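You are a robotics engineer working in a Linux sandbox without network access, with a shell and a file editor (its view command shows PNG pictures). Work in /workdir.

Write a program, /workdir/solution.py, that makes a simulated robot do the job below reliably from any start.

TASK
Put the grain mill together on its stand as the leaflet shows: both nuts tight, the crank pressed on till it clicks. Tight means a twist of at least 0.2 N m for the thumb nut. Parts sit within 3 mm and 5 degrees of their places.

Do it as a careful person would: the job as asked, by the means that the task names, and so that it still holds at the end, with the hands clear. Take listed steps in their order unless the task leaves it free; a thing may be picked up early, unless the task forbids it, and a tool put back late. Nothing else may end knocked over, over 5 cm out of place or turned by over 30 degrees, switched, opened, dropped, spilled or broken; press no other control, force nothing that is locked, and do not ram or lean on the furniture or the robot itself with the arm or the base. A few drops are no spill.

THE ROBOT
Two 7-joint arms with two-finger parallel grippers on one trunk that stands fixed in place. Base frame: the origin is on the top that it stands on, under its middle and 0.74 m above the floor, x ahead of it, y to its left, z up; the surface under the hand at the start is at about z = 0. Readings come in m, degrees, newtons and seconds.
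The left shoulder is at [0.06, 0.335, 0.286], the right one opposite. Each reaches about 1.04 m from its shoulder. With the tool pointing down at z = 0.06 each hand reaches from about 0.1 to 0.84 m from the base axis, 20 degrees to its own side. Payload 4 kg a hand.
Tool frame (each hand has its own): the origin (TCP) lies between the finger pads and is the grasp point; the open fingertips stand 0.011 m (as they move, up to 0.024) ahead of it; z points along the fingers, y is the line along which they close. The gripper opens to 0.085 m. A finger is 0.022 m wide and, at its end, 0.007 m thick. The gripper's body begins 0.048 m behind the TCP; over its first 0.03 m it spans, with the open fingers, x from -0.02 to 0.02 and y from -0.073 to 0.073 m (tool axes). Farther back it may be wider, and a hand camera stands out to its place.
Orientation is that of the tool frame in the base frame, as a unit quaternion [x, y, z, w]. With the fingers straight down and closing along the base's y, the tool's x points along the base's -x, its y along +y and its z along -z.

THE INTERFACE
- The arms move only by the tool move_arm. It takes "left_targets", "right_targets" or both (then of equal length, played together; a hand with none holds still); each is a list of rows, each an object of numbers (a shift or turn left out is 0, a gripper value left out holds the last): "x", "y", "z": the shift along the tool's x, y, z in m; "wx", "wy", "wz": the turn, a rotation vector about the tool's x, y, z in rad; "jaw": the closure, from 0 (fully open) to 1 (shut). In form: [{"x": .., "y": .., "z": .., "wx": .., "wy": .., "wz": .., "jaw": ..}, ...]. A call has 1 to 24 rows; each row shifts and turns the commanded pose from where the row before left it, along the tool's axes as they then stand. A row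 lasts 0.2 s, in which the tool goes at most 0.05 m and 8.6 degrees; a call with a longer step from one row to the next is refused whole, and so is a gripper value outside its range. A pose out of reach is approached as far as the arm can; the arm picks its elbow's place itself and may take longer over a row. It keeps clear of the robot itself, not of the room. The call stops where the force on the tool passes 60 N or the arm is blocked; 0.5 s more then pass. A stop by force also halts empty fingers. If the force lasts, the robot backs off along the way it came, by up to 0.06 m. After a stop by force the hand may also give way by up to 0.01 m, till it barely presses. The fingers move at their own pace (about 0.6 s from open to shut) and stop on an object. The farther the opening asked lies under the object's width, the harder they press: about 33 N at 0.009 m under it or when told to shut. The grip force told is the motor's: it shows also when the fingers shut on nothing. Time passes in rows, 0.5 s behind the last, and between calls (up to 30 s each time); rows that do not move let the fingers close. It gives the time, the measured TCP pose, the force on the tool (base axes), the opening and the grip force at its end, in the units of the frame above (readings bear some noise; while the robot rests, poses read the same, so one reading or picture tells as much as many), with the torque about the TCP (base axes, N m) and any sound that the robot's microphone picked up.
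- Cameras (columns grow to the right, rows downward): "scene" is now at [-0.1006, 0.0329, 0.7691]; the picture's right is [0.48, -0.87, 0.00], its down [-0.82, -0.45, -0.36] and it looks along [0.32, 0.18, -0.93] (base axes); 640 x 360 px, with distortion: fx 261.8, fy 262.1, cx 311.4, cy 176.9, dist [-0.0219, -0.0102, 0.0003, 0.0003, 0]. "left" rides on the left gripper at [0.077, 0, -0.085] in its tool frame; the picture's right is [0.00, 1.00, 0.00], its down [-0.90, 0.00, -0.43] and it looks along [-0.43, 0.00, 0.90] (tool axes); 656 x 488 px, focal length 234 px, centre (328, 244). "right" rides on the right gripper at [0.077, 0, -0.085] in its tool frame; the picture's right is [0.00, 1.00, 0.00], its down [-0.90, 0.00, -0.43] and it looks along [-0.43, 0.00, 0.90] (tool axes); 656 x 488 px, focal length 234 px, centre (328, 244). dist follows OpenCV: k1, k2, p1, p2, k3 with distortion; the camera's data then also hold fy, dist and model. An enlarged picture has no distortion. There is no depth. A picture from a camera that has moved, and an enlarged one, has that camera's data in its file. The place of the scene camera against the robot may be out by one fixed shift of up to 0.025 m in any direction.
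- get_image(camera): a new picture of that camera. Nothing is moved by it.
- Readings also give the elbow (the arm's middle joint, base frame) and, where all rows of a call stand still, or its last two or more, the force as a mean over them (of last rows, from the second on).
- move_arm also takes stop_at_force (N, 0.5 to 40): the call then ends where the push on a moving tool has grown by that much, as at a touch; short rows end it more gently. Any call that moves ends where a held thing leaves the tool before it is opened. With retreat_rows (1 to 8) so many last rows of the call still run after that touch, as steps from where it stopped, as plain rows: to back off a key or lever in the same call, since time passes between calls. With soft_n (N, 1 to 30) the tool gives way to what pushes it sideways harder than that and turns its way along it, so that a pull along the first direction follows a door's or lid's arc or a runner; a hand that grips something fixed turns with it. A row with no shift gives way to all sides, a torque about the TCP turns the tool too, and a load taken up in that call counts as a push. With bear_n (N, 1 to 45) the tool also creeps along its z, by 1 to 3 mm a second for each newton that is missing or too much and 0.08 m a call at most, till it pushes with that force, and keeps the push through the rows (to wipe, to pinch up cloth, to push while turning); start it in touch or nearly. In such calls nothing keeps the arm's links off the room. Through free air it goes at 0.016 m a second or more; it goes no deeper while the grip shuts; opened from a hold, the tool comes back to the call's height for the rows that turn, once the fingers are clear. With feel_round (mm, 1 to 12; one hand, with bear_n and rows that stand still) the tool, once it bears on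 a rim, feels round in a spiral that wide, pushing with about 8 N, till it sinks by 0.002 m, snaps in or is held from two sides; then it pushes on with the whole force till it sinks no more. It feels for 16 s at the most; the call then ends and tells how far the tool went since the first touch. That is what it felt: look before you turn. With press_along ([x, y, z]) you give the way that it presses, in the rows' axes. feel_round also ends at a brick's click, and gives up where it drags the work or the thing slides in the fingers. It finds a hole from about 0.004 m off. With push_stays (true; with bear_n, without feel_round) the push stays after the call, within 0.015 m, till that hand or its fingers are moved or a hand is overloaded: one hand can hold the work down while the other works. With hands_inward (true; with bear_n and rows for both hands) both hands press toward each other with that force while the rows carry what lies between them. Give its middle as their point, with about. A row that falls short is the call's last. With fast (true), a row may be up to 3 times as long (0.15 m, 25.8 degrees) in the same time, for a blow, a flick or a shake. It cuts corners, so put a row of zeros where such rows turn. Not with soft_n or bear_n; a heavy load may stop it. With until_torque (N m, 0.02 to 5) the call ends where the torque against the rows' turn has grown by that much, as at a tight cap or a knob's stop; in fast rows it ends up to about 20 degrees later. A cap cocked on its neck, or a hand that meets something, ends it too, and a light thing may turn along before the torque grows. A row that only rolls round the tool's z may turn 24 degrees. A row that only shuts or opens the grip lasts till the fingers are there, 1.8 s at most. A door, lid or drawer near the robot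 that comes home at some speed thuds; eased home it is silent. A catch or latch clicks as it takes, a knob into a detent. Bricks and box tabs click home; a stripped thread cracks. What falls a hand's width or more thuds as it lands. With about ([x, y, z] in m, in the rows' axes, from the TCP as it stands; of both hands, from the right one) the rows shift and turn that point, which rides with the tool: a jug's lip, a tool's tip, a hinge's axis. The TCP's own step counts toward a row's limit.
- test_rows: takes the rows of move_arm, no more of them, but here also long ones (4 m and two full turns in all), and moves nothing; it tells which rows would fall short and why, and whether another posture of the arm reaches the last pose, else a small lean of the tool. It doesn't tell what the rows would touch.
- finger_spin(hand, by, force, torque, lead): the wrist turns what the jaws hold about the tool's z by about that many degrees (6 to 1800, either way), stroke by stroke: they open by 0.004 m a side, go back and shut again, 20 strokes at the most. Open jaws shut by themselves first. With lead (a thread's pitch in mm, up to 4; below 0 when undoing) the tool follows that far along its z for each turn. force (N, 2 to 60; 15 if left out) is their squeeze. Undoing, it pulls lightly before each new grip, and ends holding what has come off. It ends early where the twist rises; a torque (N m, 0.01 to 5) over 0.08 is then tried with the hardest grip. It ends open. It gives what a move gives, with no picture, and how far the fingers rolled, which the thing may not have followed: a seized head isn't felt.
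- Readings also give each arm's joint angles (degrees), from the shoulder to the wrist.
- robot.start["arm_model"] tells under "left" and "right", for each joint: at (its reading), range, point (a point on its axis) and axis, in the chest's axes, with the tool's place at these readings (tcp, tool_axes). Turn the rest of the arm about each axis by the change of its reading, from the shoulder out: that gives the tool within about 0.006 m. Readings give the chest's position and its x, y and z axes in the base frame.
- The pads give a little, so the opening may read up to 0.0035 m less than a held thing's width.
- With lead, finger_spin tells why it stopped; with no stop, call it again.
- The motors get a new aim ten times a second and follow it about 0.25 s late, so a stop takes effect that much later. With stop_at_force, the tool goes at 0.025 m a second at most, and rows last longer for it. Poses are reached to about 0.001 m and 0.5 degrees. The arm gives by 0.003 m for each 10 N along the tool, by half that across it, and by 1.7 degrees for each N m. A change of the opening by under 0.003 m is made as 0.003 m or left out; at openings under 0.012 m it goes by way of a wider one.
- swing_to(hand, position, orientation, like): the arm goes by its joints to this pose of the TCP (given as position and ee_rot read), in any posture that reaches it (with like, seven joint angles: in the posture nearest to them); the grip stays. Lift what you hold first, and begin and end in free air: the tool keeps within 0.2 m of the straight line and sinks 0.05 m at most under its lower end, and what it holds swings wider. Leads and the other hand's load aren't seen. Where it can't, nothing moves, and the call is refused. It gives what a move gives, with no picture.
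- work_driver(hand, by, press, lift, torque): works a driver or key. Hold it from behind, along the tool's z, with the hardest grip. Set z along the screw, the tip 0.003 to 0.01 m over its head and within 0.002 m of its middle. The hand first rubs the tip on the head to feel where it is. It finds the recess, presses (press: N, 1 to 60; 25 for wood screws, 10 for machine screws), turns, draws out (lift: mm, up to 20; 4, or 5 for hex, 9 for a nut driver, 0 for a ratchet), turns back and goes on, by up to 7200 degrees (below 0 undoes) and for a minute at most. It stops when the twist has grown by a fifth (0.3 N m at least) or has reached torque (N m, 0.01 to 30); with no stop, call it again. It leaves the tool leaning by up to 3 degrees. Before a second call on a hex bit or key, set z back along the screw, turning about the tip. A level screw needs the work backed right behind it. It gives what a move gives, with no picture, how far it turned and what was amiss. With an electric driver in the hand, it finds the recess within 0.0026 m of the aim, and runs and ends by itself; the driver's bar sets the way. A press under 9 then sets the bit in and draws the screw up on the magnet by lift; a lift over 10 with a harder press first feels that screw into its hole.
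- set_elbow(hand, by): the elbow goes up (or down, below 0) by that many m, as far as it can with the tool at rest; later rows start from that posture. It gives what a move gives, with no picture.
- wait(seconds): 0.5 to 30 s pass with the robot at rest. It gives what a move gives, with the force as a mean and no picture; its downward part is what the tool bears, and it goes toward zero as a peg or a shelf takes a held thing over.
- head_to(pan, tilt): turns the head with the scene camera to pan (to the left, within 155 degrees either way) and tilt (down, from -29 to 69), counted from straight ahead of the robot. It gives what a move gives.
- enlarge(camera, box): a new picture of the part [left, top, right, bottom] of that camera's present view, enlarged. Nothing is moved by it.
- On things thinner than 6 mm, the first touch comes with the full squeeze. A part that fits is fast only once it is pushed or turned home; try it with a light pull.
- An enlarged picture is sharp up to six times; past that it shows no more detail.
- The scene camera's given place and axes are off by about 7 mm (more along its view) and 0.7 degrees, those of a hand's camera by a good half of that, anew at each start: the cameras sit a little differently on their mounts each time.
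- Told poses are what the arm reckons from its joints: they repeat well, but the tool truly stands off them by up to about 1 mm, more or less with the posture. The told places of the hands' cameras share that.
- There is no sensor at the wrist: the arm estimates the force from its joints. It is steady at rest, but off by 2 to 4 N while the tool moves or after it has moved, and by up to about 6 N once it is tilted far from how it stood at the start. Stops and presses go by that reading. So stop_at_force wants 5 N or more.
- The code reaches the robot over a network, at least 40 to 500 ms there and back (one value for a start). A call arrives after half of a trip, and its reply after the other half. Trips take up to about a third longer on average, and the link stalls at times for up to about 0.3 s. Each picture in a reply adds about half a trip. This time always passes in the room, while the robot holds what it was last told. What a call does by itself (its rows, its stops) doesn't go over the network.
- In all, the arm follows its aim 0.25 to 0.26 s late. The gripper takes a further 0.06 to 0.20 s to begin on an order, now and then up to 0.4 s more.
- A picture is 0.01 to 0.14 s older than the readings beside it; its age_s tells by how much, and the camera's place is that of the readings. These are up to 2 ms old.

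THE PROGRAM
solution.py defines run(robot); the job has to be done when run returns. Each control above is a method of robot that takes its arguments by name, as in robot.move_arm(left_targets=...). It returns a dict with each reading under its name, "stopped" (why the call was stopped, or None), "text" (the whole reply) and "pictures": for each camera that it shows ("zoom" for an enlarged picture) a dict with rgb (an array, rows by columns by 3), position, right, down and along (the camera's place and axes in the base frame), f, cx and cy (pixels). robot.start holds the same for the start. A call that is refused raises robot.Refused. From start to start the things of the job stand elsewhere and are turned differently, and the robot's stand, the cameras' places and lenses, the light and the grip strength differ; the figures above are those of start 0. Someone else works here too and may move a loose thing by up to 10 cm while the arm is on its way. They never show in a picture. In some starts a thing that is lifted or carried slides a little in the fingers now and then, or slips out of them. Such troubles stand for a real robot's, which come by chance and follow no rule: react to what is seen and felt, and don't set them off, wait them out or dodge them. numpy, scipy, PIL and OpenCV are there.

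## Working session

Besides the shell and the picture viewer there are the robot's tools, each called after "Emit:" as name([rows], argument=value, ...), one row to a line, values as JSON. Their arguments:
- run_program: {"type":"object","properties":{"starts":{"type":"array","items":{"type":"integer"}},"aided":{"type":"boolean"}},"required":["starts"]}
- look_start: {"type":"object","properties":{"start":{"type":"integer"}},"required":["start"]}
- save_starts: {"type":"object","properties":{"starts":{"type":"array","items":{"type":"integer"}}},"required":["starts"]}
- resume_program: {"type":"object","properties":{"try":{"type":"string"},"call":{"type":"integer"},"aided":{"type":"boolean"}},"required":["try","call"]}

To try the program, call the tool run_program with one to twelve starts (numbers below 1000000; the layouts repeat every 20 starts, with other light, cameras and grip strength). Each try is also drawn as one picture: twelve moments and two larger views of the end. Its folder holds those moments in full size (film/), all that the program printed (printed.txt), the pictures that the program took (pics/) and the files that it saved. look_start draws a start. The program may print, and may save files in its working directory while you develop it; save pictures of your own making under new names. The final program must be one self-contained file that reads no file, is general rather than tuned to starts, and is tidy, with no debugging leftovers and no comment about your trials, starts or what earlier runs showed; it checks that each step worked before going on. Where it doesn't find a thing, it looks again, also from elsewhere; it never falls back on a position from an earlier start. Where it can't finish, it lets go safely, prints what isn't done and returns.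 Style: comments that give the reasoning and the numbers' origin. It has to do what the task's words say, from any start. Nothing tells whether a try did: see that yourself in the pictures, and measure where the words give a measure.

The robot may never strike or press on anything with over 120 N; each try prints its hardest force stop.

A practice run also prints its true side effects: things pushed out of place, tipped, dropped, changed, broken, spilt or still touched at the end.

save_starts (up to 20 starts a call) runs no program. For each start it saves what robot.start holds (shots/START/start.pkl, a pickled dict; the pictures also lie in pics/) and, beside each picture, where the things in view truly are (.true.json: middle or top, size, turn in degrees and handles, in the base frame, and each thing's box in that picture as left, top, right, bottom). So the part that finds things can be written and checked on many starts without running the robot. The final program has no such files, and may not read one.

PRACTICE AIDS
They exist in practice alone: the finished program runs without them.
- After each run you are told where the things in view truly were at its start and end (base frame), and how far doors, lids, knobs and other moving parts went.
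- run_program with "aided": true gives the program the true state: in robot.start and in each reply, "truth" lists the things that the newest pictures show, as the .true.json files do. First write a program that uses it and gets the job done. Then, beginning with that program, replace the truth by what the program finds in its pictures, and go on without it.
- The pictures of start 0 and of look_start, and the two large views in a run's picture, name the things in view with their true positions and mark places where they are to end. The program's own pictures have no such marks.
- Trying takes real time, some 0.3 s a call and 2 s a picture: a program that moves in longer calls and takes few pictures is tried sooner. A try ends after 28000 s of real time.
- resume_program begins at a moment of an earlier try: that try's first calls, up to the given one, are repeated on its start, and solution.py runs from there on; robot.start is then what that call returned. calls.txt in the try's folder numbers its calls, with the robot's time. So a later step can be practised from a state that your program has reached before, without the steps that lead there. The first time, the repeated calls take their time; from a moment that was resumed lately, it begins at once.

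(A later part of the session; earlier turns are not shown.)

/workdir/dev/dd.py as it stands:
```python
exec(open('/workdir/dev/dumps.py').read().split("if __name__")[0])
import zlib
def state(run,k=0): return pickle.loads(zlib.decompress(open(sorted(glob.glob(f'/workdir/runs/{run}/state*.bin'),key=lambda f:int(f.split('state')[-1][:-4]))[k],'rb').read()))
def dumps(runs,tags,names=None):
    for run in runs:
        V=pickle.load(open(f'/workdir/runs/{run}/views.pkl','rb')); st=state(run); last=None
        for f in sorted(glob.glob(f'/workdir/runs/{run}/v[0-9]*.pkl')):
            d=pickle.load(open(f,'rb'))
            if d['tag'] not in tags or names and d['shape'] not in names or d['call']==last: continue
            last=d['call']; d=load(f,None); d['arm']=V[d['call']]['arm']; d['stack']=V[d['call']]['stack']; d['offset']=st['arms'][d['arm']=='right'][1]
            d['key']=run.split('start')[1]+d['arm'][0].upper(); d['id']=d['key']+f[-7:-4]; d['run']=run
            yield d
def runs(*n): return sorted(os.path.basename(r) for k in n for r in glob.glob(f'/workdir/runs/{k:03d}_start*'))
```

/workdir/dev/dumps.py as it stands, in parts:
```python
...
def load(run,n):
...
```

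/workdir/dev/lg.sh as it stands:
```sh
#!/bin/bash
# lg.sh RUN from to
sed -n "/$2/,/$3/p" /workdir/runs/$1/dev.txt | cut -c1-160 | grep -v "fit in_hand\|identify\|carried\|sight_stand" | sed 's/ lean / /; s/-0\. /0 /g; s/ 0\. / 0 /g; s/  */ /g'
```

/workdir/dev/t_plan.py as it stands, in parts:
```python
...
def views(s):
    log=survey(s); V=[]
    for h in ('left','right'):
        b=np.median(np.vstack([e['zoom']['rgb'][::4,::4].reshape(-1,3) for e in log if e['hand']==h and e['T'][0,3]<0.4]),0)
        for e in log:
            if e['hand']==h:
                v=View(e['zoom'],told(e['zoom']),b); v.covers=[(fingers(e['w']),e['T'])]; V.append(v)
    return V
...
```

Emit:
run_program(starts=[27,24,25,26,22,28,29,30,31,32], aided=true)

```text
start 27: the program ran to its end; ended at 2101 s after 819 calls; force stops 0; side effects: none; picture: runs/022_start27/film.png
truly, at the start (base frame, m): flour bin middle [0.213, 0.205, 0.023], turned 28.0 degrees; bush middle [0.18, 0.115, 0.009], turned -132.0 degrees; spindle middle [0.385, -0.001, 0.081], turned -96.0 degrees; spacer middle [0.225, 0.057, 0.005], turned -97.0 degrees; cone burr middle [0.308, 0.026, 0.013], turned 65.0 degrees; burr housing middle [0.389, 0.35, 0.019], turned -112.0 degrees; ring burr middle [0.445, -0.165, 0.012], turned -167.0 degrees; hopper middle [0.195, 0.355, 0.023], turned -125.0 degrees; bridge middle [0.453, 0.259, 0.005], turned 18.0 degrees; bush middle [0.466, -0.083, 0.009], turned -77.0 degrees; setting ring middle [0.365, -0.08, 0.005], turned -53.0 degrees; thumb nut middle [0.116, 0.043, 0.007], turned 62.0 degrees; crank middle [0.241, -0.191, 0.012], turned -3.0 degrees; grain mill leaflet middle [0.634, 0.15, 0.133], turned -90.0 degrees; spindle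 holder middle [0.385, -0.001, 0.015], turned -96.0 degrees; docker handle middle [0.422, 0.595, 0.078], turned -90.0 degrees
truly, at the end (base frame, m): flour bin middle [0.37, 0.151, 0.033], turned -90.0 degrees; spindle middle [0.381, 0.15, 0.135], turned -80.0 degrees; spacer middle [0.381, 0.151, 0.094], turned -77.0 degrees; cone burr middle [0.381, 0.15, 0.111], turned 110.0 degrees; burr housing middle [0.38, 0.15, 0.093], turned -152.0 degrees; ring burr middle [0.38, 0.15, 0.112], turned -97.0 degrees; hopper middle [0.381, 0.149, 0.135], turned -46.0 degrees; bridge middle [0.381, 0.15, 0.163], turned -90.0 degrees; bush middle [0.381, 0.15, 0.169], turned -44.0 degrees; setting ring middle [0.381, 0.15, 0.183], turned -29.0 degrees; thumb nut middle [0.38, 0.098, 0.175], turned 92.0 degrees; thumb nut middle [0.38, 0.202, 0.175], turned 54.0 degrees; crank middle [0.381, 0.114, 0.207], turned -90.0 degrees; long bolt middle [0.265, 0.595, 0.083], turned -90.0 degrees; long bolt middle [0.31, 0.595, 0.083], turned -90.0 degrees; docker handle middle [0.422, 0.595, 0.078], turned -90.0 degrees
Trying anew: the cone burr isn't where it was seen.
The mill is together.

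start 24: the program ran to its end; ended at 1939 s after 768 calls; force stops 0; side effects: none; picture: runs/022_start24/film.png
truly, at the start (base frame, m): flour bin middle [0.236, 0.209, 0.023], turned 7.0 degrees; bush middle [0.271, -0.301, 0.009], turned 134.0 degrees; spindle middle [0.408, -0.201, 0.081], turned -105.0 degrees; spacer middle [0.49, -0.203, 0.005], turned -7.0 degrees; cone burr middle [0.361, -0.096, 0.013], turned 124.0 degrees; burr housing middle [0.222, 0.05, 0.019], turned -94.0 degrees; ring burr middle [0.246, -0.119, 0.012], turned -65.0 degrees; hopper middle [0.356, 0.26, 0.023], turned -1.0 degrees; bridge middle [0.455, 0.21, 0.005], turned 89.0 degrees; bush middle [0.129, -0.227, 0.009], turned -59.0 degrees; setting ring middle [0.171, -0.077, 0.005], turned -152.0 degrees; thumb nut middle [0.074, 0.221, 0.007], turned -98.0 degrees; thumb nut middle [0.355, 0.16, 0.007], turned 163.0 degrees; crank middle [0.476, -0.002, 0.012], turned 99.0 degrees; grain mill leaflet middle [0.634, 0.05, 0.133], turned -90.0 degrees; spindle holder middle [0.408, -0.201, 0.015], turned -105.0 degrees
truly, at the end (base frame, m): flour bin middle [0.37, 0.05, 0.033], turned -90.0 degrees; bush middle [0.38, 0.05, 0.075], turned -178.0 degrees; spindle middle [0.381, 0.049, 0.135], turned -79.0 degrees; spacer middle [0.38, 0.049, 0.094], turned 22.0 degrees; cone burr middle [0.381, 0.049, 0.111], turned 110.0 degrees; burr housing middle [0.38, 0.05, 0.093], turned 116.0 degrees; ring burr middle [0.381, 0.05, 0.112], turned 35.0 degrees; hopper middle [0.381, 0.05, 0.135], turned -2.0 degrees; bridge middle [0.381, 0.05, 0.163], turned 90.0 degrees; setting ring middle [0.381, 0.049, 0.183], turned -122.0 degrees; thumb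 nut middle [0.38, -0.002, 0.175], turned 87.0 degrees; thumb nut middle [0.38, 0.102, 0.175], turned 167.0 degrees; crank middle [0.381, 0.012, 0.207], turned -90.0 degrees; long bolt middle [0.265, 0.495, 0.083], turned -90.0 degrees; long bolt middle [0.31, 0.495, 0.083], turned -90.0 degrees; docker handle middle [0.422, 0.495, 0.078], turned -90.0 degrees
The mill is together.

start 25: the program ran to its end; ended at 1816 s after 745 calls; force stops 0; side effects: none; picture: runs/022_start25/film.png
truly, at the start (base frame, m): flour bin middle [0.09, 0.193, 0.023], turned 78.0 degrees; bush middle [0.458, 0.117, 0.009], turned -76.0 degrees; spindle middle [0.338, -0.248, 0.081], turned -58.0 degrees; spacer middle [0.205, 0.119, 0.005], turned -137.0 degrees; cone burr middle [0.271, -0.122, 0.013], turned -167.0 degrees; burr housing middle [0.31, 0.352, 0.019], turned 91.0 degrees; ring burr middle [0.2, 0.027, 0.012], turned -41.0 degrees; hopper middle [0.323, 0.203, 0.023], turned 11.0 degrees; bridge middle [0.4, 0.366, 0.005], turned -121.0 degrees; bush middle [0.246, -0.29, 0.009], turned -112.0 degrees; setting ring middle [0.143, -0.088, 0.005], turned 77.0 degrees; thumb nut middle [0.233, 0.307, 0.007], turned -56.0 degrees; thumb nut middle [0.452, -0.34, 0.007], turned 159.0 degrees; crank middle [0.443, -0.069, 0.012], turned 90.0 degrees; grain mill leaflet middle [0.599, 0.129, 0.133], turned -89.0 degrees; spindle holder middle [0.338, -0.248, 0.015], turned -58.0 degrees
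truly, at the end (base frame, m): flour bin middle [0.37, 0.05, 0.033], turned -90.0 degrees; bush middle [0.38, 0.051, 0.075], turned -103.0 degrees; spindle middle [0.38, 0.049, 0.135], turned -23.0 degrees; cone burr middle [0.38, 0.05, 0.111], turned -76.0 degrees; burr housing middle [0.381, 0.051, 0.093], turned 41.0 degrees; ring burr middle [0.38, 0.051, 0.112], turned -82.0 degrees; hopper middle [0.38, 0.052, 0.135], turned -21.0 degrees; bridge middle [0.381, 0.05, 0.163], turned -90.0 degrees; setting ring middle [0.381, 0.049, 0.183], turned 122.0 degrees; thumb nut middle [0.38, 0.102, 0.175], turned -65.0 degrees; thumb nut middle [0.38, -0.002, 0.175], turned 64.0 degrees; crank middle [0.381, 0.012, 0.207], turned -90.0 degrees; long bolt middle [0.265, 0.495, 0.083], turned -90.0 degrees; long bolt middle [0.31, 0.495, 0.083], turned -90.0 degrees; docker handle middle [0.422, 0.495, 0.078], turned -90.0 degrees; star nut middle [0.25, 0.605, 0.008], turned -90.0 degrees
The mill is together.

start 26: the program ran to its end; ended at 1893 s after 783 calls; force stops 0; side effects: none; picture: runs/022_start26/film.png
truly, at the start (base frame, m): flour bin middle [0.144, 0.007, 0.023], turned 46.0 degrees; bush middle [0.38, -0.163, 0.009], turned 17.0 degrees; spindle middle [0.408, -0.236, 0.081], turned -86.0 degrees; spacer middle [0.579, -0.22, 0.005], turned 125.0 degrees; cone burr middle [0.458, -0.003, 0.013], turned 151.0 degrees; burr housing middle [0.121, 0.182, 0.019], turned 176.0 degrees; ring burr middle [0.458, -0.1, 0.012], turned -52.0 degrees; hopper middle [0.254, 0.336, 0.023], turned 63.0 degrees; bridge middle [0.431, 0.273, 0.005], turned -61.0 degrees; bush middle [0.183, -0.287, 0.009], turned 57.0 degrees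; setting ring middle [0.289, -0.086, 0.005], turned 70.0 degrees; thumb nut middle [0.328, 0.204, 0.007], turned 43.0 degrees; thumb nut middle [0.485, -0.245, 0.007], turned -36.0 degrees; crank middle [0.388, -0.307, 0.012], turned 178.0 degrees; grain mill leaflet middle [0.634, 0.05, 0.133], turned -90.0 degrees; spindle holder middle [0.408, -0.236, 0.015], turned -86.0 degrees
truly, at the end (base frame, m): flour bin middle [0.37, 0.051, 0.033], turned -90.0 degrees; bush middle [0.38, 0.05, 0.075], turned 7.0 degrees; spindle middle [0.381, 0.049, 0.135], turned -50.0 degrees; spacer middle [0.38, 0.049, 0.094], turned 145.0 degrees; cone burr middle [0.381, 0.05, 0.111], turned 33.0 degrees; burr housing middle [0.381, 0.05, 0.093], turned 46.0 degrees; ring burr middle [0.381, 0.049, 0.112], turned -53.0 degrees; hopper middle [0.382, 0.049, 0.135], turned 104.0 degrees; bridge middle [0.38, 0.05, 0.163], turned -90.0 degrees; setting ring middle [0.381, 0.049, 0.183], turned 91.0 degrees; thumb nut middle [0.38, 0.102, 0.175], turned 113.0 degrees; thumb nut middle [0.38, -0.002, 0.175], turned -108.0 degrees; crank middle [0.381, 0.012, 0.207], turned -90.0 degrees; long bolt middle [0.265, 0.495, 0.083], turned -90.0 degrees; long bolt middle [0.31, 0.495, 0.083], turned -90.0 degrees; docker handle middle [0.422, 0.495, 0.078], turned -90.0 degrees
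Trying anew: the cone burr slipped out.
The mill is together.

start 22: the program ran to its end; ended at 2101 s after 807 calls; force stops 0; side effects: none; picture: runs/022_start22/film.png
truly, at the start (base frame, m): flour bin middle [0.176, 0.142, 0.023], turned 177.0 degrees; bush middle [0.159, 0.046, 0.009], turned -176.0 degrees; spindle middle [0.343, -0.112, 0.081], turned -81.0 degrees; spacer middle [0.277, -0.051, 0.005], turned -144.0 degrees; cone burr middle [0.34, 0.02, 0.013], turned -100.0 degrees; burr housing middle [0.22, 0.298, 0.019], turned 25.0 degrees; ring burr middle [0.221, -0.17, 0.012], turned 15.0 degrees; hopper middle [0.255, 0.482, 0.023], turned 81.0 degrees; bridge middle [0.508, 0.442, 0.005], turned -120.0 degrees; bush middle [0.484, -0.177, 0.009], turned 121.0 degrees; setting ring middle [0.342, -0.041, 0.005], turned 170.0 degrees; thumb nut middle [0.402, 0.28, 0.007], turned -36.0 degrees; thumb nut middle [0.223, 0.043, 0.007], turned -44.0 degrees; crank middle [0.427, -0.001, 0.012], turned -62.0 degrees; spindle holder middle [0.343, -0.112, 0.015], turned -81.0 degrees; sieve frame middle [0.33, -0.285, 0.02], turned -90.0 degrees
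truly, at the end (base frame, m): flour bin middle [0.37, 0.15, 0.033], turned -90.0 degrees; bush middle [0.38, 0.151, 0.075], turned 165.0 degrees; spindle middle [0.381, 0.151, 0.135], turned -40.0 degrees; spacer middle [0.381, 0.151, 0.094], turned -105.0 degrees; cone burr middle [0.381, 0.151, 0.111], turned -76.0 degrees; burr housing middle [0.38, 0.151, 0.093], turned 151.0 degrees; ring burr middle [0.38, 0.15, 0.112], turned 125.0 degrees; hopper middle [0.381, 0.15, 0.135], turned 79.0 degrees; bridge middle [0.38, 0.15, 0.163], turned -91.0 degrees; bush middle [0.381, 0.15, 0.169], turned 170.0 degrees; setting ring middle [0.381, 0.151, 0.183], turned -169.0 degrees; thumb nut middle [0.38, 0.098, 0.175], turned 174.0 degrees; thumb nut middle [0.38, 0.202, 0.175], turned -7.0 degrees; crank middle [0.381, 0.114, 0.207], turned -90.0 degrees; long bolt middle [0.265, 0.595, 0.083], turned -90.0 degrees; long bolt middle [0.31, 0.595, 0.083], turned -90.0 degrees
Trying anew: the flour bin slipped out.
Trying anew: the burr housing slipped out.
The mill is together.

start 28: the program ran to its end; ended at 2321 s after 909 calls; force stops 0; side effects: none; picture: runs/022_start28/film.png
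truly, at the start (base frame, m): flour bin middle [0.407, 0.318, 0.023], turned -150.0 degrees; bush middle [0.198, -0.168, 0.009], turned -149.0 degrees; spindle middle [0.422, -0.285, 0.081], turned -96.0 degrees; spacer middle [0.455, -0.068, 0.005], turned -118.0 degrees; cone burr middle [0.265, -0.148, 0.013], turned 129.0 degrees; burr housing middle [0.152, 0.236, 0.019], turned -107.0 degrees; ring burr middle [0.32, -0.272, 0.012], turned 32.0 degrees; hopper middle [0.391, 0.17, 0.023], turned 17.0 degrees; bridge middle [0.286, 0.214, 0.005], turned 87.0 degrees; bush middle [0.133, 0.078, 0.009], turned 95.0 degrees; setting ring middle [0.527, -0.268, 0.005], turned -111.0 degrees; thumb nut middle [0.474, 0.031, 0.007], turned 9.0 degrees; thumb nut middle [0.285, -0.355, 0.007], turned -173.0 degrees; crank middle [0.407, -0.146, 0.012], turned -41.0 degrees; spindle holder middle [0.422, -0.285, 0.015], turned -96.0 degrees; grain mill leaflet middle [0.615, -0.001, 0.133], turned -93.0 degrees
truly, at the end (base frame, m): flour bin middle [0.37, 0.0, 0.033], turned -90.0 degrees; bush middle [0.381, 0.001, 0.169], turned -123.0 degrees; spindle middle [0.38, 0.001, 0.135], turned -49.0 degrees; spacer middle [0.38, 0.001, 0.094], turned -88.0 degrees; cone burr middle [0.38, 0.001, 0.111], turned -23.0 degrees; burr housing middle [0.38, 0.0, 0.093], turned -117.0 degrees; ring burr middle [0.38, 0.0, 0.112], turned -115.0 degrees; hopper middle [0.38, 0.0, 0.135], turned -2.0 degrees; bridge middle [0.381, 0.001, 0.163], turned 90.0 degrees; bush middle [0.38, 0.001, 0.075], turned 33.0 degrees; setting ring middle [0.381, 0.001, 0.183], turned -37.0 degrees; thumb nut middle [0.38, 0.052, 0.175], turned 69.0 degrees; thumb nut middle [0.38,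 -0.052, 0.175], turned 76.0 degrees; crank middle [0.381, -0.036, 0.207], turned -89.0 degrees; long bolt middle [0.265, 0.445, 0.083], turned -90.0 degrees; long bolt middle [0.31, 0.445, 0.083], turned -90.0 degrees
Trying anew: the lower bush slipped out.
Trying anew: the cone burr stays 105 mm over its seat.
Trying anew: the burr housing isn't where it was seen.
Trying anew: the ring burr has shifted in the fingers.
The mill is together.

start 29: the program ran to its end; ended at 1734 s after 715 calls; force stops 0; side effects: none; picture: runs/022_start29/film.png
truly, at the start (base frame, m): flour bin middle [0.165, 0.173, 0.023], turned -121.0 degrees; bush middle [0.471, -0.068, 0.009], turned -126.0 degrees; spindle middle [0.28, -0.206, 0.081], turned -98.0 degrees; spacer middle [0.353, -0.281, 0.005], turned -154.0 degrees; cone burr middle [0.259, -0.039, 0.013], turned 67.0 degrees; burr housing middle [0.263, 0.3, 0.019], turned -139.0 degrees; ring burr middle [0.172, -0.028, 0.012], turned 23.0 degrees; hopper middle [0.43, 0.249, 0.023], turned -65.0 degrees; bridge middle [0.163, 0.31, 0.005], turned -76.0 degrees; bush middle [0.19, -0.118, 0.009], turned -172.0 degrees; setting ring middle [0.357, -0.141, 0.005], turned 4.0 degrees; thumb nut middle [0.377, -0.087, 0.007], turned -91.0 degrees; thumb nut middle [0.266, 0.159, 0.007], turned -156.0 degrees; crank middle [0.377, -0.215, 0.012], turned 20.0 degrees; spindle holder middle [0.28, -0.206, 0.015], turned -98.0 degrees; sieve frame middle [0.33, -0.385, 0.02], turned -90.0 degrees
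truly, at the end (base frame, m): flour bin middle [0.37, 0.051, 0.033], turned -90.0 degrees; bush middle [0.38, 0.05, 0.075], turned -105.0 degrees; spindle middle [0.381, 0.05, 0.135], turned -69.0 degrees; spacer middle [0.38, 0.051, 0.094], turned -102.0 degrees; cone burr middle [0.381, 0.05, 0.111], turned 158.0 degrees; burr housing middle [0.38, 0.05, 0.093], turned 171.0 degrees; ring burr middle [0.38, 0.049, 0.112], turned 81.0 degrees; hopper middle [0.38, 0.049, 0.135], turned -84.0 degrees; bridge middle [0.381, 0.05, 0.163], turned -90.0 degrees; bush middle [0.381, 0.05, 0.169], turned -145.0 degrees; setting ring middle [0.381, 0.05, 0.183], turned 21.0 degrees; thumb nut middle [0.38, 0.102, 0.175], turned 5.0 degrees; thumb nut middle [0.38, -0.002, 0.175], turned 68.0 degrees; crank middle [0.38, 0.013, 0.207], turned -90.0 degrees; long bolt middle [0.265, 0.495, 0.083], turned -90.0 degrees; long bolt middle [0.31, 0.495, 0.083], turned -90.0 degrees
The mill is together.

start 30: the program ran to its end; ended at 1717 s after 764 calls; force stops 0; side effects: none; picture: runs/022_start30/film.png
truly, at the start (base frame, m): flour bin middle [0.181, 0.092, 0.023], turned -44.0 degrees; bush middle [0.46, -0.088, 0.009], turned 98.0 degrees; spindle middle [0.33, -0.243, 0.081], turned -127.0 degrees; spacer middle [0.187, -0.3, 0.005], turned 43.0 degrees; cone burr middle [0.18, -0.028, 0.013], turned -1.0 degrees; burr housing middle [0.189, 0.23, 0.019], turned 100.0 degrees; ring burr middle [0.207, -0.406, 0.012], turned 138.0 degrees; hopper middle [0.381, 0.092, 0.023], turned -17.0 degrees; bridge middle [0.498, 0.266, 0.005], turned -56.0 degrees; bush middle [0.251, -0.108, 0.01], turned -75.0 degrees; setting ring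 middle [0.463, -0.38, 0.005], turned -35.0 degrees; thumb nut middle [0.371, 0.178, 0.007], turned 79.0 degrees; thumb nut middle [0.206, -0.132, 0.007], turned -79.0 degrees; crank middle [0.436, -0.229, 0.012], turned 137.0 degrees; grain mill leaflet middle [0.634, -0.05, 0.133], turned -90.0 degrees; sieve frame middle [0.33, -0.485, 0.02], turned -90.0 degrees
truly, at the end (base frame, m): flour bin middle [0.37, -0.05, 0.033], turned -90.0 degrees; bush middle [0.381, -0.051, 0.169], turned 125.0 degrees; spindle middle [0.381, -0.05, 0.135], turned -108.0 degrees; cone burr middle [0.381, -0.051, 0.111], turned 147.0 degrees; burr housing middle [0.38, -0.05, 0.093], turned -11.0 degrees; ring burr middle [0.38, -0.05, 0.112], turned -132.0 degrees; hopper middle [0.38, -0.049, 0.135], turned -48.0 degrees; bridge middle [0.381, -0.05, 0.163], turned -90.0 degrees; bush middle [0.38, -0.05, 0.075], turned 122.0 degrees; setting ring middle [0.382, -0.051, 0.183], turned 23.0 degrees; thumb nut middle [0.38, 0.002, 0.175], turned 123.0 degrees; thumb nut middle [0.38, -0.102, 0.175], turned -172.0 degrees; crank middle [0.383, -0.087, 0.207], turned -89.0 degrees; sieve frame middle [0.265, -0.605, 0.02], turned -90.0 degrees; long bolt middle [0.265, 0.395, 0.083], turned -90.0 degrees; long bolt middle [0.31, 0.395, 0.083], turned -90.0 degrees
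Trying anew: the lower bush was stopped on its way down.
The mill is together.

start 31: the program ran to its end; ended at 1831 s after 767 calls; force stops 0; side effects: none; picture: runs/022_start31/film.png
truly, at the start (base frame, m): flour bin middle [0.194, 0.21, 0.023], turned -51.0 degrees; bush middle [0.49, 0.119, 0.009], turned 119.0 degrees; spindle middle [0.346, -0.084, 0.081], turned -53.0 degrees; spacer middle [0.103, 0.124, 0.005], turned 173.0 degrees; cone burr middle [0.208, 0.021, 0.013], turned 98.0 degrees; burr housing middle [0.224, 0.35, 0.019], turned 88.0 degrees; ring burr middle [0.523, -0.2, 0.012], turned -163.0 degrees; hopper middle [0.347, 0.383, 0.023], turned -120.0 degrees; bridge middle [0.452, 0.253, 0.005], turned -171.0 degrees; bush middle [0.268, -0.023, 0.009], turned 59.0 degrees; setting ring middle [0.198, -0.05, 0.005], turned 96.0 degrees; thumb nut middle [0.194, 0.075, 0.007], turned -16.0 degrees; thumb nut middle [0.126, -0.103, 0.007], turned 74.0 degrees; crank middle [0.348, -0.254, 0.012], turned -3.0 degrees; spindle holder middle [0.346, -0.084, 0.015], turned -53.0 degrees; grain mill leaflet middle [0.641, 0.137, 0.133], turned -91.0 degrees
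truly, at the end (base frame, m): flour bin middle [0.37, 0.1, 0.033], turned -90.0 degrees; bush middle [0.381, 0.099, 0.169], turned 108.0 degrees; spindle middle [0.381, 0.099, 0.135], turned -29.0 degrees; cone burr middle [0.381, 0.099, 0.111], turned -62.0 degrees; burr housing middle [0.38, 0.101, 0.093], turned 17.0 degrees; ring burr middle [0.381, 0.1, 0.112], turned -103.0 degrees; hopper middle [0.381, 0.1, 0.135], turned -123.0 degrees; bridge middle [0.381, 0.1, 0.163], turned 90.0 degrees; bush middle [0.381, 0.1, 0.075], turned 89.0 degrees; setting ring middle [0.381, 0.099, 0.183], turned 126.0 degrees; thumb nut middle [0.38, 0.048, 0.175], turned -144.0 degrees; thumb nut middle [0.38, 0.152, 0.175], turned -161.0 degrees; crank middle [0.381, 0.061, 0.207], turned -90.0 degrees; long bolt middle [0.265, 0.545, 0.083], turned -90.0 degrees; long bolt middle [0.31, 0.545, 0.083], turned -90.0 degrees; docker handle middle [0.422, 0.545, 0.078], turned -90.0 degrees
Trying anew: the crank isn't where it was seen.
The mill is together.

start 32: the program ran to its end; ended at 1941 s after 764 calls; force stops 0; side effects: none; picture: runs/022_start32/film.png
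truly, at the start (base frame, m): flour bin middle [0.121, 0.044, 0.023], turned 132.0 degrees; bush middle [0.153, -0.247, 0.009], turned 154.0 degrees; spindle middle [0.342, -0.291, 0.081], turned -90.0 degrees; spacer middle [0.203, -0.24, 0.005], turned -127.0 degrees; cone burr middle [0.263, -0.229, 0.013], turned 115.0 degrees; burr housing middle [0.134, 0.215, 0.019], turned 104.0 degrees; ring burr middle [0.469, -0.336, 0.012], turned -6.0 degrees; hopper middle [0.292, 0.162, 0.023], turned 0.0 degrees; bridge middle [0.445, 0.154, 0.005], turned -99.0 degrees; bush middle [0.257, -0.407, 0.009], turned -2.0 degrees; setting ring middle [0.121, -0.119, 0.005], turned 106.0 degrees; thumb nut middle [0.353, 0.068, 0.007], turned 111.0 degrees; thumb nut middle [0.329, -0.206, 0.007], turned 112.0 degrees; crank middle [0.417, -0.16, 0.012], turned 40.0 degrees; grain mill leaflet middle [0.59, -0.02, 0.133], turned -89.0 degrees; sieve frame middle [0.28, -0.485, 0.02], turned -90.0 degrees
truly, at the end (base frame, m): flour bin middle [0.32, -0.05, 0.033], turned -90.0 degrees; bush middle [0.331, -0.05, 0.169], turned 147.0 degrees; spindle middle [0.331, -0.049, 0.135], turned -50.0 degrees; cone burr middle [0.331, -0.049, 0.111], turned 137.0 degrees; burr housing middle [0.33, -0.05, 0.093], turned 134.0 degrees; ring burr middle [0.33, -0.05, 0.112], turned 25.0 degrees; hopper middle [0.331, -0.049, 0.135], turned -41.0 degrees; bridge middle [0.331, -0.05, 0.163], turned -90.0 degrees; setting ring middle [0.331, -0.049, 0.183], turned 101.0 degrees; thumb nut middle [0.33, 0.002, 0.175], turned 166.0 degrees; thumb nut middle [0.33, -0.102, 0.175], turned -17.0 degrees; crank middle [0.331, -0.086, 0.207], turned -90.0 degrees; sieve frame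 middle [0.215, -0.605, 0.02], turned -90.0 degrees; long bolt middle [0.26, 0.395, 0.083], turned -90.0 degrees; long bolt middle [0.215, 0.395, 0.083], turned -90.0 degrees; docker handle middle [0.372, 0.395, 0.078], turned -90.0 degrees
Trying anew: the lower bush was stopped on its way down.
The mill is together.
```

```bash
cd /workdir && for s in 27 24 25 26 22 28 29 30 31 32; do echo "$s: $(grep 'spun' runs/022_start$s/dev.txt | sed 's/.*spun \(.\).* nut \([0-9.]*\) \[(\([-0-9.]*\), \([0-9.]*\)).*/\1 \2 \3/' | tr '\n' '|')"; done; dev/lg.sh 022_start30 '== lower bush' '== spindle'; dev/lg.sh 022_start32 '== lower bush' '== spindle'
```

```text
27: l 0.0 66.0|r 0.35 94.0|l 0.35 63.0|r 0.35 93.0|l 0.35 56.0|r 0.35 92.0|l 0.35 49.0|l 0.22 54.0|
24: l 0.0 -153.0|r 0.35 90.0|l 0.35 -172.0|r 0.35 87.0|l 0.35 -178.0|r 0.35 87.0|l 0.35 178.0|l 0.22 167.0|
25: l 0.0 -87.0|r 0.35 64.0|l 0.34 61.0|r 0.35 64.0|l 0.35 -40.0|r 0.35 64.0|l 0.35 -64.0|l 0.22 -65.0|
26: l 0.0 35.0|r 0.35 -106.0|l 0.33 144.0|r 0.35 -107.0|l 0.35 125.0|r 0.35 -108.0|l 0.35 116.0|l 0.22 113.0|
22: l 0.0 -40.0|r 0.35 177.0|l 0.35 40.0|r 0.35 175.0|l 0.35 -6.0|r 0.0 174.0|l 0.35 -12.0|r 0.35 174.0|l 0.22 -7.0|
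28: l 0.0 4.0|r 0.35 75.0|l 0.35 100.0|r 0.35 76.0|l 0.35 85.0|r 0.35 76.0|l 0.35 79.0|l 0.22 69.0|
29: l 0.0 -85.0|r 0.35 68.0|l 0.35 11.0|r 0.35 68.0|l 0.35 4.0|r 0.35 68.0|l 0.35 0.0|l 0.22 5.0|
30: l 0.0 66.0|r 0.35 -172.0|l 0.35 162.0|r 0.35 -172.0|l 0.35 151.0|r 0.35 -172.0|l 0.35 127.0|l 0.22 123.0|
31: l 0.0 105.0|r 0.35 -143.0|l 0.3 -112.0|r 0.35 -144.0|l 0.35 -152.0|r 0.35 -144.0|l 0.35 -160.0|l 0.22 -161.0|
32: l 0.0 -166.0|r 0.35 -17.0|l 0.25 -48.0|r 0.35 -17.0|l 0.35 167.0|r 0.35 -17.0|l 0.35 166.0|l 0.22 166.0|
[109 322] == lower bush MB 313
[109 322] route left tilt 25 pick 1.2 place 2.3 
[116 338] judge [-1.6 0.2 0 ] [0. 0 0.] 0.64 v008 err [-1.3 -0.1 -1.4] 0.0/7
[119 342] judge [ 0.4 -0.1 0 ] [0. 0 0.] 0.38 v009 err [-0.9 -0.2 -1.4] 0.0/7
[126 348] fit note_grasp [-1.4 0.2 0 ] [ 0 0 -0.] 0.34 v010 err [-1.4 0.2 -1.4] 0.2/6
[127 350] taken, opening 23.5
[130 355] stop: row 13 (left hand): TOUCH by as muc | F [-0.3 -0.6 0.9] z 147.6 {}
[130 355] MISHAP in put_on/thread/line_up the lower bush was stopped on its way down
[130 355] put back
[134 362] gauge True base 0.70 err [ 1.3 1. -1.4] 0.2/6
[135 366] stop: row 19 (left hand): TOUCH by as muc | F [0.9 0.9 1.9] z 36.2 {}
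[136 368] pressed (6,) {} [265.1 90.4 36.2] F [0.4 1. 4.5]
[138 371] search lower bush [262. 88. 8.6]
[155 398] examined lower bush [259.9 86.8 0 ] 189 0.54 (array([260.3, 85.8, 3. ]), ' err [ 0.3 -0.2 2.6] 0.1/0') views to 34
[155 398] found lower bush [260.3 85.8 0 ] err [ 0.3 -0.2 -0.4] 0.0/0
[155 398] route right tilt -0 pick 0.5 place 2.1 
[161 425] judge [-1.1 -0.7 0 ] [0. 0 0.] 0.75 v013 err [-0.8 -0.9 -0.4] 0.0/0
[164 429] judge [-0.2 0.6 0 ] [0. 0 0.] 0.57 v014 err [-1. -0.3 -0.4] 0.0/0
[171 436] fit note_grasp [-0.4 -0.6 0 ] [0. 0 0.] 0.59 v015 err [-1. -0.6 -0.4] 0.2/0
[172 437] taken, opening 23.5
[177 443] gauge True base 0.63 err [-1.5 -0.6 -0.9] 0.3/0
[182 448] stop: row 7 (right hand): TOUCH by as muc | F [-0.7 -0.9 1.2] z 106.0 {}
[182 448] lowered to [-0.2 0 6.3]
[183 450] pressed (12,) {} [-0.4 -0.1 6.1] F [-4.9 -3.1 12.1]
[184 452] pressed (25,) {} [0.3 0.7 0.8] F [-6.1 -6.7 23.5]
[189 457] fit inspect [0.1 0.3 2.4] [-1.7 2.2 0 ] 0.67 v019 err [-1. -0.4 1. ] 2.8/5
[193 461] approach right [379.8 -49.9 108.5]
[195 466] stop: row 9 (right hand): TOUCH by as muc | F [-0.4 -2.2 1.1] z 110.4 {}
[196 468] pressed (15,) {} [379.3 -50.1 109.8] F [-3. -5.1 14.8]
[197 470] pressed (30,) {} [379.2 -50.2 108.7] F [-7.2 -7.9 30. ]
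[198 471] tamped lower bush 0.2
[198 471] == spindle MB 345
[109 343] == lower bush MB 313
[109 343] route left tilt 25 pick 0.9 place 2.4 
[116 370] judge [1. 0.9 0 ] [0. 0 0.] 0.77 v008 err [ 1.6 0.6 -0.4] 0.0/0
[119 374] judge [-0.6 0 0 ] [0. 0 0.] 0.63 v009 err [ 1. 0.6 -0.4] 0.0/0
[125 381] fit note_grasp [-0.1 0.5 0 ] [0 0 -0.] 0.70 v010 err [ 0.1 0.6 -0.4] 0.1/0
[126 383] taken, opening 23.2
[129 391] stop: row 16 (left hand): TOUCH by as muc | F [-2.9 -1.8 -3.1] z 131.2 {}
[129 391] MISHAP in put_on/thread/line_up the lower bush was stopped on its way down
[129 391] put back
[133 399] gauge True base 0.71 err [ 1.1 -0.8 -0.2] 0.4/0
[134 404] stop: row 19 (left hand): TOUCH by as muc | F [ 0.1 -0.9 0.4] z 35.8 {}
[135 406] pressed (6,) {} [214.3 86.1 35.8] F [-0.3 -0.5 5.7]
[138 410] search lower bush [208. 88. 8.6]
[155 449] examined lower bush [209.8 88.5 0 ] 189 0.56 (array([210.4, 88.4, -0.1]), ' err [ 0.4 -0.6 -0.3] 1.6/0') views to 34
[155 449] found lower bush [210.4 88.4 0 ] err [ 0.4 -0.6 -0.4] 0.0/0
[155 449] route right tilt -0 pick 0.6 place 2.2 
[161 478] judge [ 0.3 0.3 0 ] [0. 0 0.] 0.78 v013 err [ 0.7 -0.4 -0.4] 0.0/0
[164 482] judge [-0.9 -0.9 0 ] [0. 0 0.] 0.54 v014 err [-0.1 -1.3 -0.4] 0.0/0
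[171 489] fit note_grasp [ 0 0 -0.] [0 0 0.] 0.61 v015 err [-0.2 -0.9 -0.4] 0.3/0
[172 491] taken, opening 23.6
[177 498] gauge True base 0.63 err [-0.3 -0.6 -0.6] 0.3/0
[182 504] stop: row 8 (right hand): TOUCH by as muc | F [0.3 1.3 0.9] z 105.3 {}
[182 504] lowered to [-0.1 0 6.3]
[183 506] pressed (12,) {} [-0.1 -0.1 6.3] F [-1.9 -1. 12.1]
[184 508] pressed (25,) {} [ 0.6 1.1 -0.8] F [-5.2 -3.2 24.9]
[189 514] fit inspect [0.1 0.4 1.6] [-1.9 1.5 0 ] 0.74 v019 err [-0.5 -0.7 0.2] 2.4/4
[193 518] approach right [330.3 -50.4 108.5]
[195 523] stop: row 9 (right hand): TOUCH by as muc | F [-0.9 0.1 1.5] z 109.7 {}
[196 525] pressed (15,) {} [330.8 -50.2 109.4] F [-3.2 -2.3 14.4]
[197 528] pressed (30,) {} [331. -51. 108.3] F [-4. -5.8 31.2]
[198 530] tamped lower bush -0.1
[198 530] == spindle MB 345
```

```bash
cd /workdir && dev/lg.sh 022_start28 '== cone burr' '== hopper'; dev/lg.sh 022_start30 '== upper bush' 'CHECK'
```

```text
[256 662] == cone burr MB 329
[256 662] route left tilt 45 pick 1.7 place 2.2 
[263 689] judge [-1. -0.9 0 ] [0. 0 0.] 0.41 v036 err [ 0.2 -0.2 0 ] 0.0/0
[266 693] judge [0 0.6 0 ] [0. 0 0.] 0.38 v037 err [ 0.2 0.5 0 ] 0.0/0
[273 705] fit note_grasp [-0.1 0 0 ] [0 0 -0.] 0.14 v038 err [-2.8 0.6 -1. ] 0.5/3
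[274 707] taken, opening 31.9
[279 715] gauge True base 0.15 err [-3.9 2. 1.1] 1.2/9
[281 715] spindle top [ 0.3 0.8 0 ] 0.59 v042 err [ 0.3 0.1 0 ] 0.2/0
[285 724] stop: row 6 (left hand): TOUCH by as much | F [-0.3 -1.2 0.3] z 229.6 {}
[285 724] lowered to [ 0.1 -0.2 105.3]
[286 726] pressed (12,) {} [ 0.7 -0.7 105.4] F [-1.4 -0.3 11.7]
[289 730] gauge True base 0.15 err [-4.9 1.5 1.2] 0.5/9
[291 730] spindle top [ 0.4 0.8 0 ] 0.60 v045 err [-0.8 0.1 0 ] 0.2/0
[295 738] stop: row 6 (left hand): TOUCH by as much | F [-0.7 -0.7 -0.2] z 229.9 {}
[295 738] lowered to [ 0.5 0 105.6]
[296 740] pressed (12,) {} [ 0.6 0 105.6] F [-1.7 0.2 11.3]
[299 744] gauge True base 0.15 err [-4.1 1.5 0.8] 0.7/9
[301 744] spindle top [ 0.6 0.8 0 ] 0.60 v048 err [-0.9 -0.1 0 ] 0.3/0
[305 752] stop: row 5 (left hand): TOUCH by as much | F [-0.3 0.1 1.4] z 229.9 {}
[305 752] lowered to [ 0.8 0.9 105.5]
[306 755] pressed (12,) {} [ 1. -0.1 105.4] F [-1.6 1.4 11.3]
[306 755] MISHAP in put_on/thread the cone burr stays 105 mm over its seat
[306 755] put back
[307 755] no reach left [ 294.3 -159.1 32.5] left hand would fall short: row 6, 7, 8, 9 (row 6: joint 6, 7 at its end (1 is at the shoulder); short by 0.0
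[311 763] gauge True base 0.15 err [5. 0.2 1.2] 0.7/8
[312 769] stop: row 20 (left hand): TOUCH by as muc | F [-1.9 -1.5 2. ] z 29.4 {}
[313 771] pressed (6,) {} [ 291.6 -156. 29.5] F [-1.6 -1. 6.7]
[316 775] search cone burr [ 284. -162. 13.]
[334 835] examined cone burr [ 276.6 -158. 0 ] 189 0.34 (array([ 276.1, -158.7, 1.3]), ' err [0.1 0.3 1.5] 0.7/0') views to 70
[334 835] found cone burr [ 276.1 -158.7 0 ] err [0.1 0.3 0 ] 0.0/0
[334 835] route left tilt 45 pick 1.6 place 2.2 
[340 863] judge [-0.3 -0.4 0 ] [0. 0 0.] 0.41 v050 err [-0.2 -0.1 0 ] 0.0/0
[343 868] judge [-0.1 0.5 0 ] [0. 0 0.] 0.38 v051 err [-0.3 0.4 0 ] 0.0/0
[350 878] fit note_grasp [ 0.1 0 0 ] [0. 0 0.] 0.48 v052 err [-0.4 0.2 0 ] 0.3/0
[351 880] taken, opening 33.6
[356 888] gauge True base 0.50 err [ 0 0.4 -0.1] 0.2/0
[358 888] spindle top [ 0.7 0.6 0 ] 0.78 v056 err [-0.9 -0.1 0 ] 0.3/0
[363 902] lowered to [0 -0.8 0.1]
[368 907] fit inspect [ 0.1 -0.4 2.2] [ 0 -0.2 0 ] 0.49 v057 err [-0.3 1.1 2.2] 0.2/0
[368 907] == burr housing MB 329
[368 907] route left tilt 45 pick 3.2 place 3.1 
[374 918] judge [0.2 0.3 0 ] [0. 0 0.] 0.78 v058 err [ 1.1 -0.3 0 ] 0.0/0
[377 922] judge [-2.4 5. 0 ] [0. 0 0.] 0.00 v059 err [-61.3 67.8 0 ] 0.0/0
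[377 922] MISHAP in take/spot the burr housing isn't where it was seen
[377 922] search burr housing [153.1 235.7 19. ]
[394 968] examined burr housing [212.3 173.4 0 ] 189 0.50 (array([212.7, 173.5, 1.7]), ' err [0.7 0.5 1.8] 0.2/0') views to 84
[394 968] found burr housing [212.7 173.5 0 ] err [0.7 0.5 0 ] 0.0/0
[394 968] route right tilt 35 pick 1.7 place 2.6 
[400 995] judge [-1.9 -0.8 0 ] [0. 0 0.] 0.75 v060 err [-1.2 -0.3 0 ] 0.0/0
[403 1000] judge [ 0.3 0.3 0 ] [0. 0 0.] 0.64 v061 err [-0.9 0 0 ] 0.0/0
[410 1009] fit note_grasp [-0.3 0 0 ] [ 0 0 0.] 0.63 v062 err [-0.9 -0.3 0 ] 0.1/0
[411 1012] taken, opening 59.7
[417 1024] gauge True base 0.76 err [-0.5 -0.4 0.2] 0.3/0
[422 1032] lowered to [ 0.7 -0.9 0 ]
[427 1037] fit inspect [ 0.2 -0.8 -0.4] [0. 0.1 0 ] 0.80 v066 err [-0.7 0.4 -0.4] 0.1/0
[427 1037] == ring burr MB 329
[427 1037] route left tilt 40 pick 0.9 place 2.7 
[434 1056] judge [-1.6 -0.5 0 ] [0. 0 0.] 0.89 v067 err [-0.2 0.2 0 ] 0.0/0
[437 1061] judge [-0.2 0 0 ] [0. 0 0.] 0.71 v068 err [-0.3 0.1 0 ] 0.0/0
[444 1070] fit note_grasp [ 0.4 -0.1 0 ] [ 0 0 -0.] 0.80 v069 err [-0.2 0.1 0 ] 0.2/0
[445 1072] taken, opening 50.5
[450 1083] gauge True base 0.82 err [-1. 0 1.4] 8.4/1
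[450 1083] MISHAP in put_on/thread/line_up the ring burr has shifted in the fingers
[450 1083] put back
[451 1083] no reach left [197.6 137.6 39.2] left hand would fall short: row 4, 5, 6, 7, 8, 9, 10, 11, 12 (row 4: joint 4 at its end (1 is at the shoulder); 
[452 1083] no reach left [197.6 137.6 39.2] left hand would fall short: row 4, 5, 6, 7, 8, 9, 10, 11, 12 (row 4: joint 4 at its end (1 is at the shoulder); 
[453 1083] no reach left [197.6 137.6 39.2] left hand would fall short: row 5, 6, 7 (row 5: joint 4 at its end (1 is at the shoulder); short by 0.02 m and 6
[454 1083] no reach left [198.1 134. 39.2] left hand would fall short: row 3, 4, 5, 6, 7, 8, 9 (row 3: joint 4 at its end (1 is at the shoulder); short by 
[459 1094] gauge True base 0.82 err [1. 0.1 2.7] 0.3/3
[460 1099] stop: row 17 (left hand): TOUCH by as muc | F [-0.7 -1.9 0.4] z 36.5 {}
[461 1102] pressed (6,) {} [197.8 134.2 36.5] F [-0.8 -1.9 3. ]
[463 1105] search ring burr [184. 134. 12.]
[480 1147] examined ring burr [183.2 134.6 0 ] 189 0.71 (array([183.6, 133.8, 0.2]), ' err [ 0.6 -0.2 0.3] 0.3/0') views to 100
[480 1147] found ring burr [183.6 133.8 0 ] err [ 0.6 -0.2 0 ] 0.0/0
[480 1147] route right tilt 40 pick 3.0 place 2.7 
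[486 1175] judge [-1.7 -0.4 0 ] [0. 0 0.] 0.84 v073 err [-1.1 -0.5 0 ] 0.0/0
[489 1179] judge [ 0.1 0.2 0 ] [0. 0 0.] 0.60 v074 err [-1. -0.3 0 ] 0.0/0
[496 1188] fit note_grasp [ 0.1 0 0 ] [ 0 0 -0.] 0.70 v075 err [-0.7 0.1 0 ] 0.1/0
[497 1191] taken, opening 50.8
[502 1201] gauge True base 0.77 err [-1.4 -0.2 -0.5] 0.1/0
[507 1209] lowered to [ 0.5 0.7 -0.1]
[512 1215] fit inspect [ 0.3 0.4 -0.3] [-0.5 0.2 0 ] 0.76 v079 err [-1. -0.5 -0.3] 0.5/0
[512 1215] == hopper MB 329
[589 1423] == upper bush MB 345
[589 1423] route right tilt -0 pick 3.0 place 1.2 
[596 1442] judge [-0.9 -0.1 0 ] [0. 0 0.] 0.58 v105 err [-1. 0.4 -0.4] 0.0/0
[599 1446] judge [-0.5 -0.2 0 ] [0. 0 0.] 0.54 v106 err [-1.5 0.1 -0.4] 0.0/0
[606 1452] fit note_grasp [-0.2 0 0 ] [0. 0 0.] 0.58 v107 err [-1.5 -0.1 -0.4] 0.2/0
[607 1454] taken, opening 23.1
[612 1458] gauge True base 0.59 err [-1.3 -0.8 -0.3] 0.1/0
[614 1458] spindle top [ 2.7 3.2 0 ] 0.70 v111 err [-1.2 -0.2 0 ] 1.8/2
[618 1467] lowered to [ 0.1 0 -0.1]
[623 1472] fit inspect [ 0.8 0 -0.1] [-0.5 0.3 0 ] 0.81 v112 err [-0.6 0.1 -0.5] 0.6/0
[627 1476] approach right [379.8 -49.9 202.5]
[630 1481] pressed (15,) {} [380.1 -49.7 202.2] F [-3.2 -4.1 15.3]
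[631 1482] tamped upper bush -0.3
[631 1482] == setting ring MB 345
[631 1482] route right tilt -0 pick 0.7 place 0.8 
[637 1489] judge [-0.4 0.3 0 ] [0. 0 0.] 0.53 v113 err [-0.8 0.8 -0.2] 0.0/0
[640 1492] judge [-0.3 -0.1 0 ] [0. 0 0.] 0.42 v114 err [-1. 0.7 -0.2] 0.0/0
[647 1499] fit note_grasp [-0.5 0.2 0 ] [0. 0 0.] 0.43 v115 err [-1.2 -0.1 -0.1] 0.2/0
[648 1501] taken, opening 31.7
[653 1507] gauge True base 0.52 err [-1. 0 -0.1] 0.1/0
[658 1513] lowered to [ 0.1 0.4 0 ]
[663 1517] fit inspect [ 0.3 0.1 -1.3] [0.2 0.2 0 ] 0.51 v119 err [-1.1 -1.1 -1.4] 0.3/0
[663 1517] == crank MB 345
[663 1517] route left tilt 30 pick 1.8 place 0.6 via spot
[670 1540] judge [-0.3 -0.2 0 ] [ 0 0 -0.3] 0.66 v120 err [ 0.4 0.3 -0.5] 88.0/88
[673 1544] judge [-0.2 0.3 0 ] [0. 0 0.1] 0.57 v121 err [ 0.2 0.6 -0.5] 88.0/88
[680 1551] fit note_grasp [-0.4 -0.3 0 ] [0 0 0.4] 0.52 v122 err [ 0 0.8 -0.3] 87.6/88
[681 1552] taken, opening 24.0
[686 1560] gauge True base 0.58 err [ 0.2 -0.3 1.1] 0.4/1
[687 1565] stop: row 19 (left hand): TOUCH by as muc | F [0.5 0.6 0 ] z 38.6 {}
[688 1567] pressed (6,) {} [284.3 105.6 38.6] F [0.7 2. 6.5]
[691 1570] search crank [248. 118. 18.5]
[708 1620] examined crank [247.8 118.9 0 ] 270 0.58 (array([247.7, 118.2, -0.2]), ' err [ 0.7 -0.8 -0.5] 0.5/0') views to 136
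[708 1620] found crank [247.7 118.2 0 ] err [ 0.7 -0.8 -0.5] 0.0/0
[708 1620] route right tilt -0 pick 0.8 place 1.5 
[714 1646] judge [-0.9 0.6 0 ] [ 0 0 -0.1] 0.63 v125 err [-0.3 -0.2 -0.5] 0.0/0
[717 1649] judge [-0.3 0.1 0 ] [ 0 0 -0.] 0.51 v126 err [-0.5 -0.1 -0.5] 0.0/0
[723 1656] fit note_grasp [0.2 0.2 0 ] [ 0 0 -0.2] 0.61 v127 err [-0.3 0.6 -0.4] 0.2/0
[724 1657] taken, opening 21.6
[729 1663] gauge True base 0.69 err [-0.2 0.3 0.1] 0.2/0
[734 1669] stop: row 12 (right hand): TOUCH by as mu | F [0.6 0 1. ] z 216.8 {}
[734 1669] lowered to [-0.1 0.6 2.4]
[738 1673] fit inspect [ 1.2 -0.9 -0.9] [0.2 0.4 0.6] 0.83 v131 err [-0.6 0.4 0.4] 0.5/1
[742 1677] approach right [379.8 -49.9 229.7]
[744 1680] stop: row 10 (right hand): TOUCH by as mu | F [-0.4 -0.6 1.6] z 232.2 {}
[745 1682] pressed (15,) {} [381.4 -48.8 231.6] F [-1.3 -0.9 14.2]
[746 1685] stop: None | F [-4.1 -1.8 29.8] z 230.4 {'heard': 'snap'}
[746 1685] pressed (30,) {} [381. -47.9 230.4] F [-4.1 -1.8 29.8]
[747 1686] tamped crank 0.7
[750 1688] fit inspect [ 2.1 -0.6 0.7] [-0.2 0.6 0.5] 0.80 v132 err [-0.5 0 0.3] 0.6/1
[750 1688] CHECK
```

```bash
cd /workdir && python3 - <<'EOF'
import pickle, numpy as np
for s in (27,24,22,28,29):
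    V=pickle.load(open(f'runs/022_start{s}/views.pkl','rb'))
    out=[];last=None
    for v in V:
        n=[(t['centre'][1],t['yaw']) for t in v['truth'] if t['name']=='thumb nut' and t['centre'][2]>0.17 and t['centre'][2]<0.178]
        st=[t for t in v['truth'] if 'bridge' in t['name']]
        if not n or not st: continue
        y0=st[0]['centre'][1]
        L=[y for p,y in n if p>y0]; R=[y for p,y in n if p<y0]
        cur=(v['stack'][-1][:5] if v['stack'] else '', L[0] if L else None, R[0] if R else None, st[0]['tilt'])
        if cur[1:]!=last: out.append('%s:%s/%s/%s'%cur); last=cur[1:]
    print(s,' '.join(out).replace('.0','').replace('None','-'))
print([t for t in V[-1]['truth'] if t['name']=='thumb nut'][0])
EOF
grep -A8 CHECK runs/022_start24/dev.txt runs/022_start27/dev.txt runs/022_start28/dev.txt| grep strokes | cut -c1-220
```

```text
27 inspe:66/-/0 inspe:66/94/1 spin:66/-/1 inspe:63/94/0 inspe:63/93/0 inspe:56/-/0 spin:56/93/0 inspe:56/92/0 spin:56/-/0 inspe:49/-/0 gauge:49/92/0 sight:49/-/0 sight:49/92/0 spot:49/-/0 gauge:49/92/0 spot:49/-/0 searc:49/92/0 exami:49/-/0 gauge:49/92/0 sight:49/-/0 inspe:49/92/0 inspe:54/-/0
24 inspe:-153/-/0 inspe:-153/90/1 inspe:-172/90/0 inspe:-172/87/0 inspe:-178/87/0 inspe:178/87/0 inspe:167/87/0
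22 inspe:-40/-/0 inspe:-40/177/1 inspe:40/177/0 inspe:40/175/0 inspe:-6/175/0 inspe:-6/174/0 inspe:-12/174/0 inspe:-7/174/0
28 inspe:4/-/0 inspe:8/75/1 inspe:100/76/0 inspe:85/76/0 inspe:79/76/0 inspe:69/76/0
29 inspe:-85/-/0 inspe:-82/68/1 inspe:11/68/0 inspe:4/68/0 inspe:0/68/0 inspe:5/68/0
{'name': 'thumb nut', 'centre': [0.38, 0.102, 0.175], 'size': [0.026, 0.026, 0.014], 'yaw': 5.0, 'tilt': 0, 'foot_top_z': [0.168, 0.182]}
runs/022_start24/dev.txt-[763 1925]    stop: the twist at the wrist rose to the torque asked for | F [-1.9 -1.1  0.5] z 200.3 {'fingers rolled': 2.0, 'strokes': 2}
runs/022_start27/dev.txt-[813 2089]    stop: the twist at the wrist rose to the torque asked for | F [-0.6  0.6  2.3] z 200.0 {'fingers rolled': 1.0, 'strokes': 2}
runs/022_start28/dev.txt-[904 2307]    stop: the twist at the wrist rose to the torque asked for | F [0.4 0.7 0.7] z 200.0 {'fingers rolled': 2.0, 'strokes': 2}
```

```bash
cd /workdir && cat dev/st.py; sed -n 124,134p runs/022_start30/calls.txt | cut -c1-330; grep -n "carried" runs/022_start30/dev.txt | head -3;  grep -n "carried" runs/022_start32/dev.txt | head -3
```

```text
exec(open('/workdir/dev/dd.py').read())
class R: pass
def bench_at(run,name):
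    """The bench as the program knew it when it began on a part."""
    names=[p.name for p in mill_parts()]; st=state(run,names.index(name)); r=R(); r.start=st['start']
    arms=[Arm(r,n) for n in ('left','right')]; b=Bench(arms)
    for a,(cam,off,w,aim) in zip(arms,st['arms']): a.camera,a.offset,a.white,a.aim=cam,off,w,aim
    b.stand,b.relief=st['stand'],st['relief'].astype(np.float32)
    for q,(T,k,m) in zip(b.parts+[b.holder],st['parts']): q.T,q.rest,q.mounted=T,q.rests[k],m
    return b,b.part(name)
124 347.0 s move_arm
125 348.1 s wait
126 348.1 s enlarge
127 349.6 s move_arm
128 349.9 s test_rows
129 351.8 s move_arm
130 355.0 s move_arm
131 355.8 s test_rows
132 360.6 s move_arm
133 361.7 s wait
134 361.7 s enlarge
23:[ 83  283]  carried, z 86 tool [278.6 -49.5 131.4]
39:[129  352]  carried, z 160 tool [375.4 -51.8 195.8]
43:[132  361]  carried, z 53 tool [264.2  89.1  89. ]
23:[ 83  299]  carried, z 87 tool [210.8 -50.6 127.2]
39:[128  388]  carried, z 158 tool [326.5 -48.9 194. ]
43:[131  397]  carried, z 52 tool [213.8  86.3  88.2]
```

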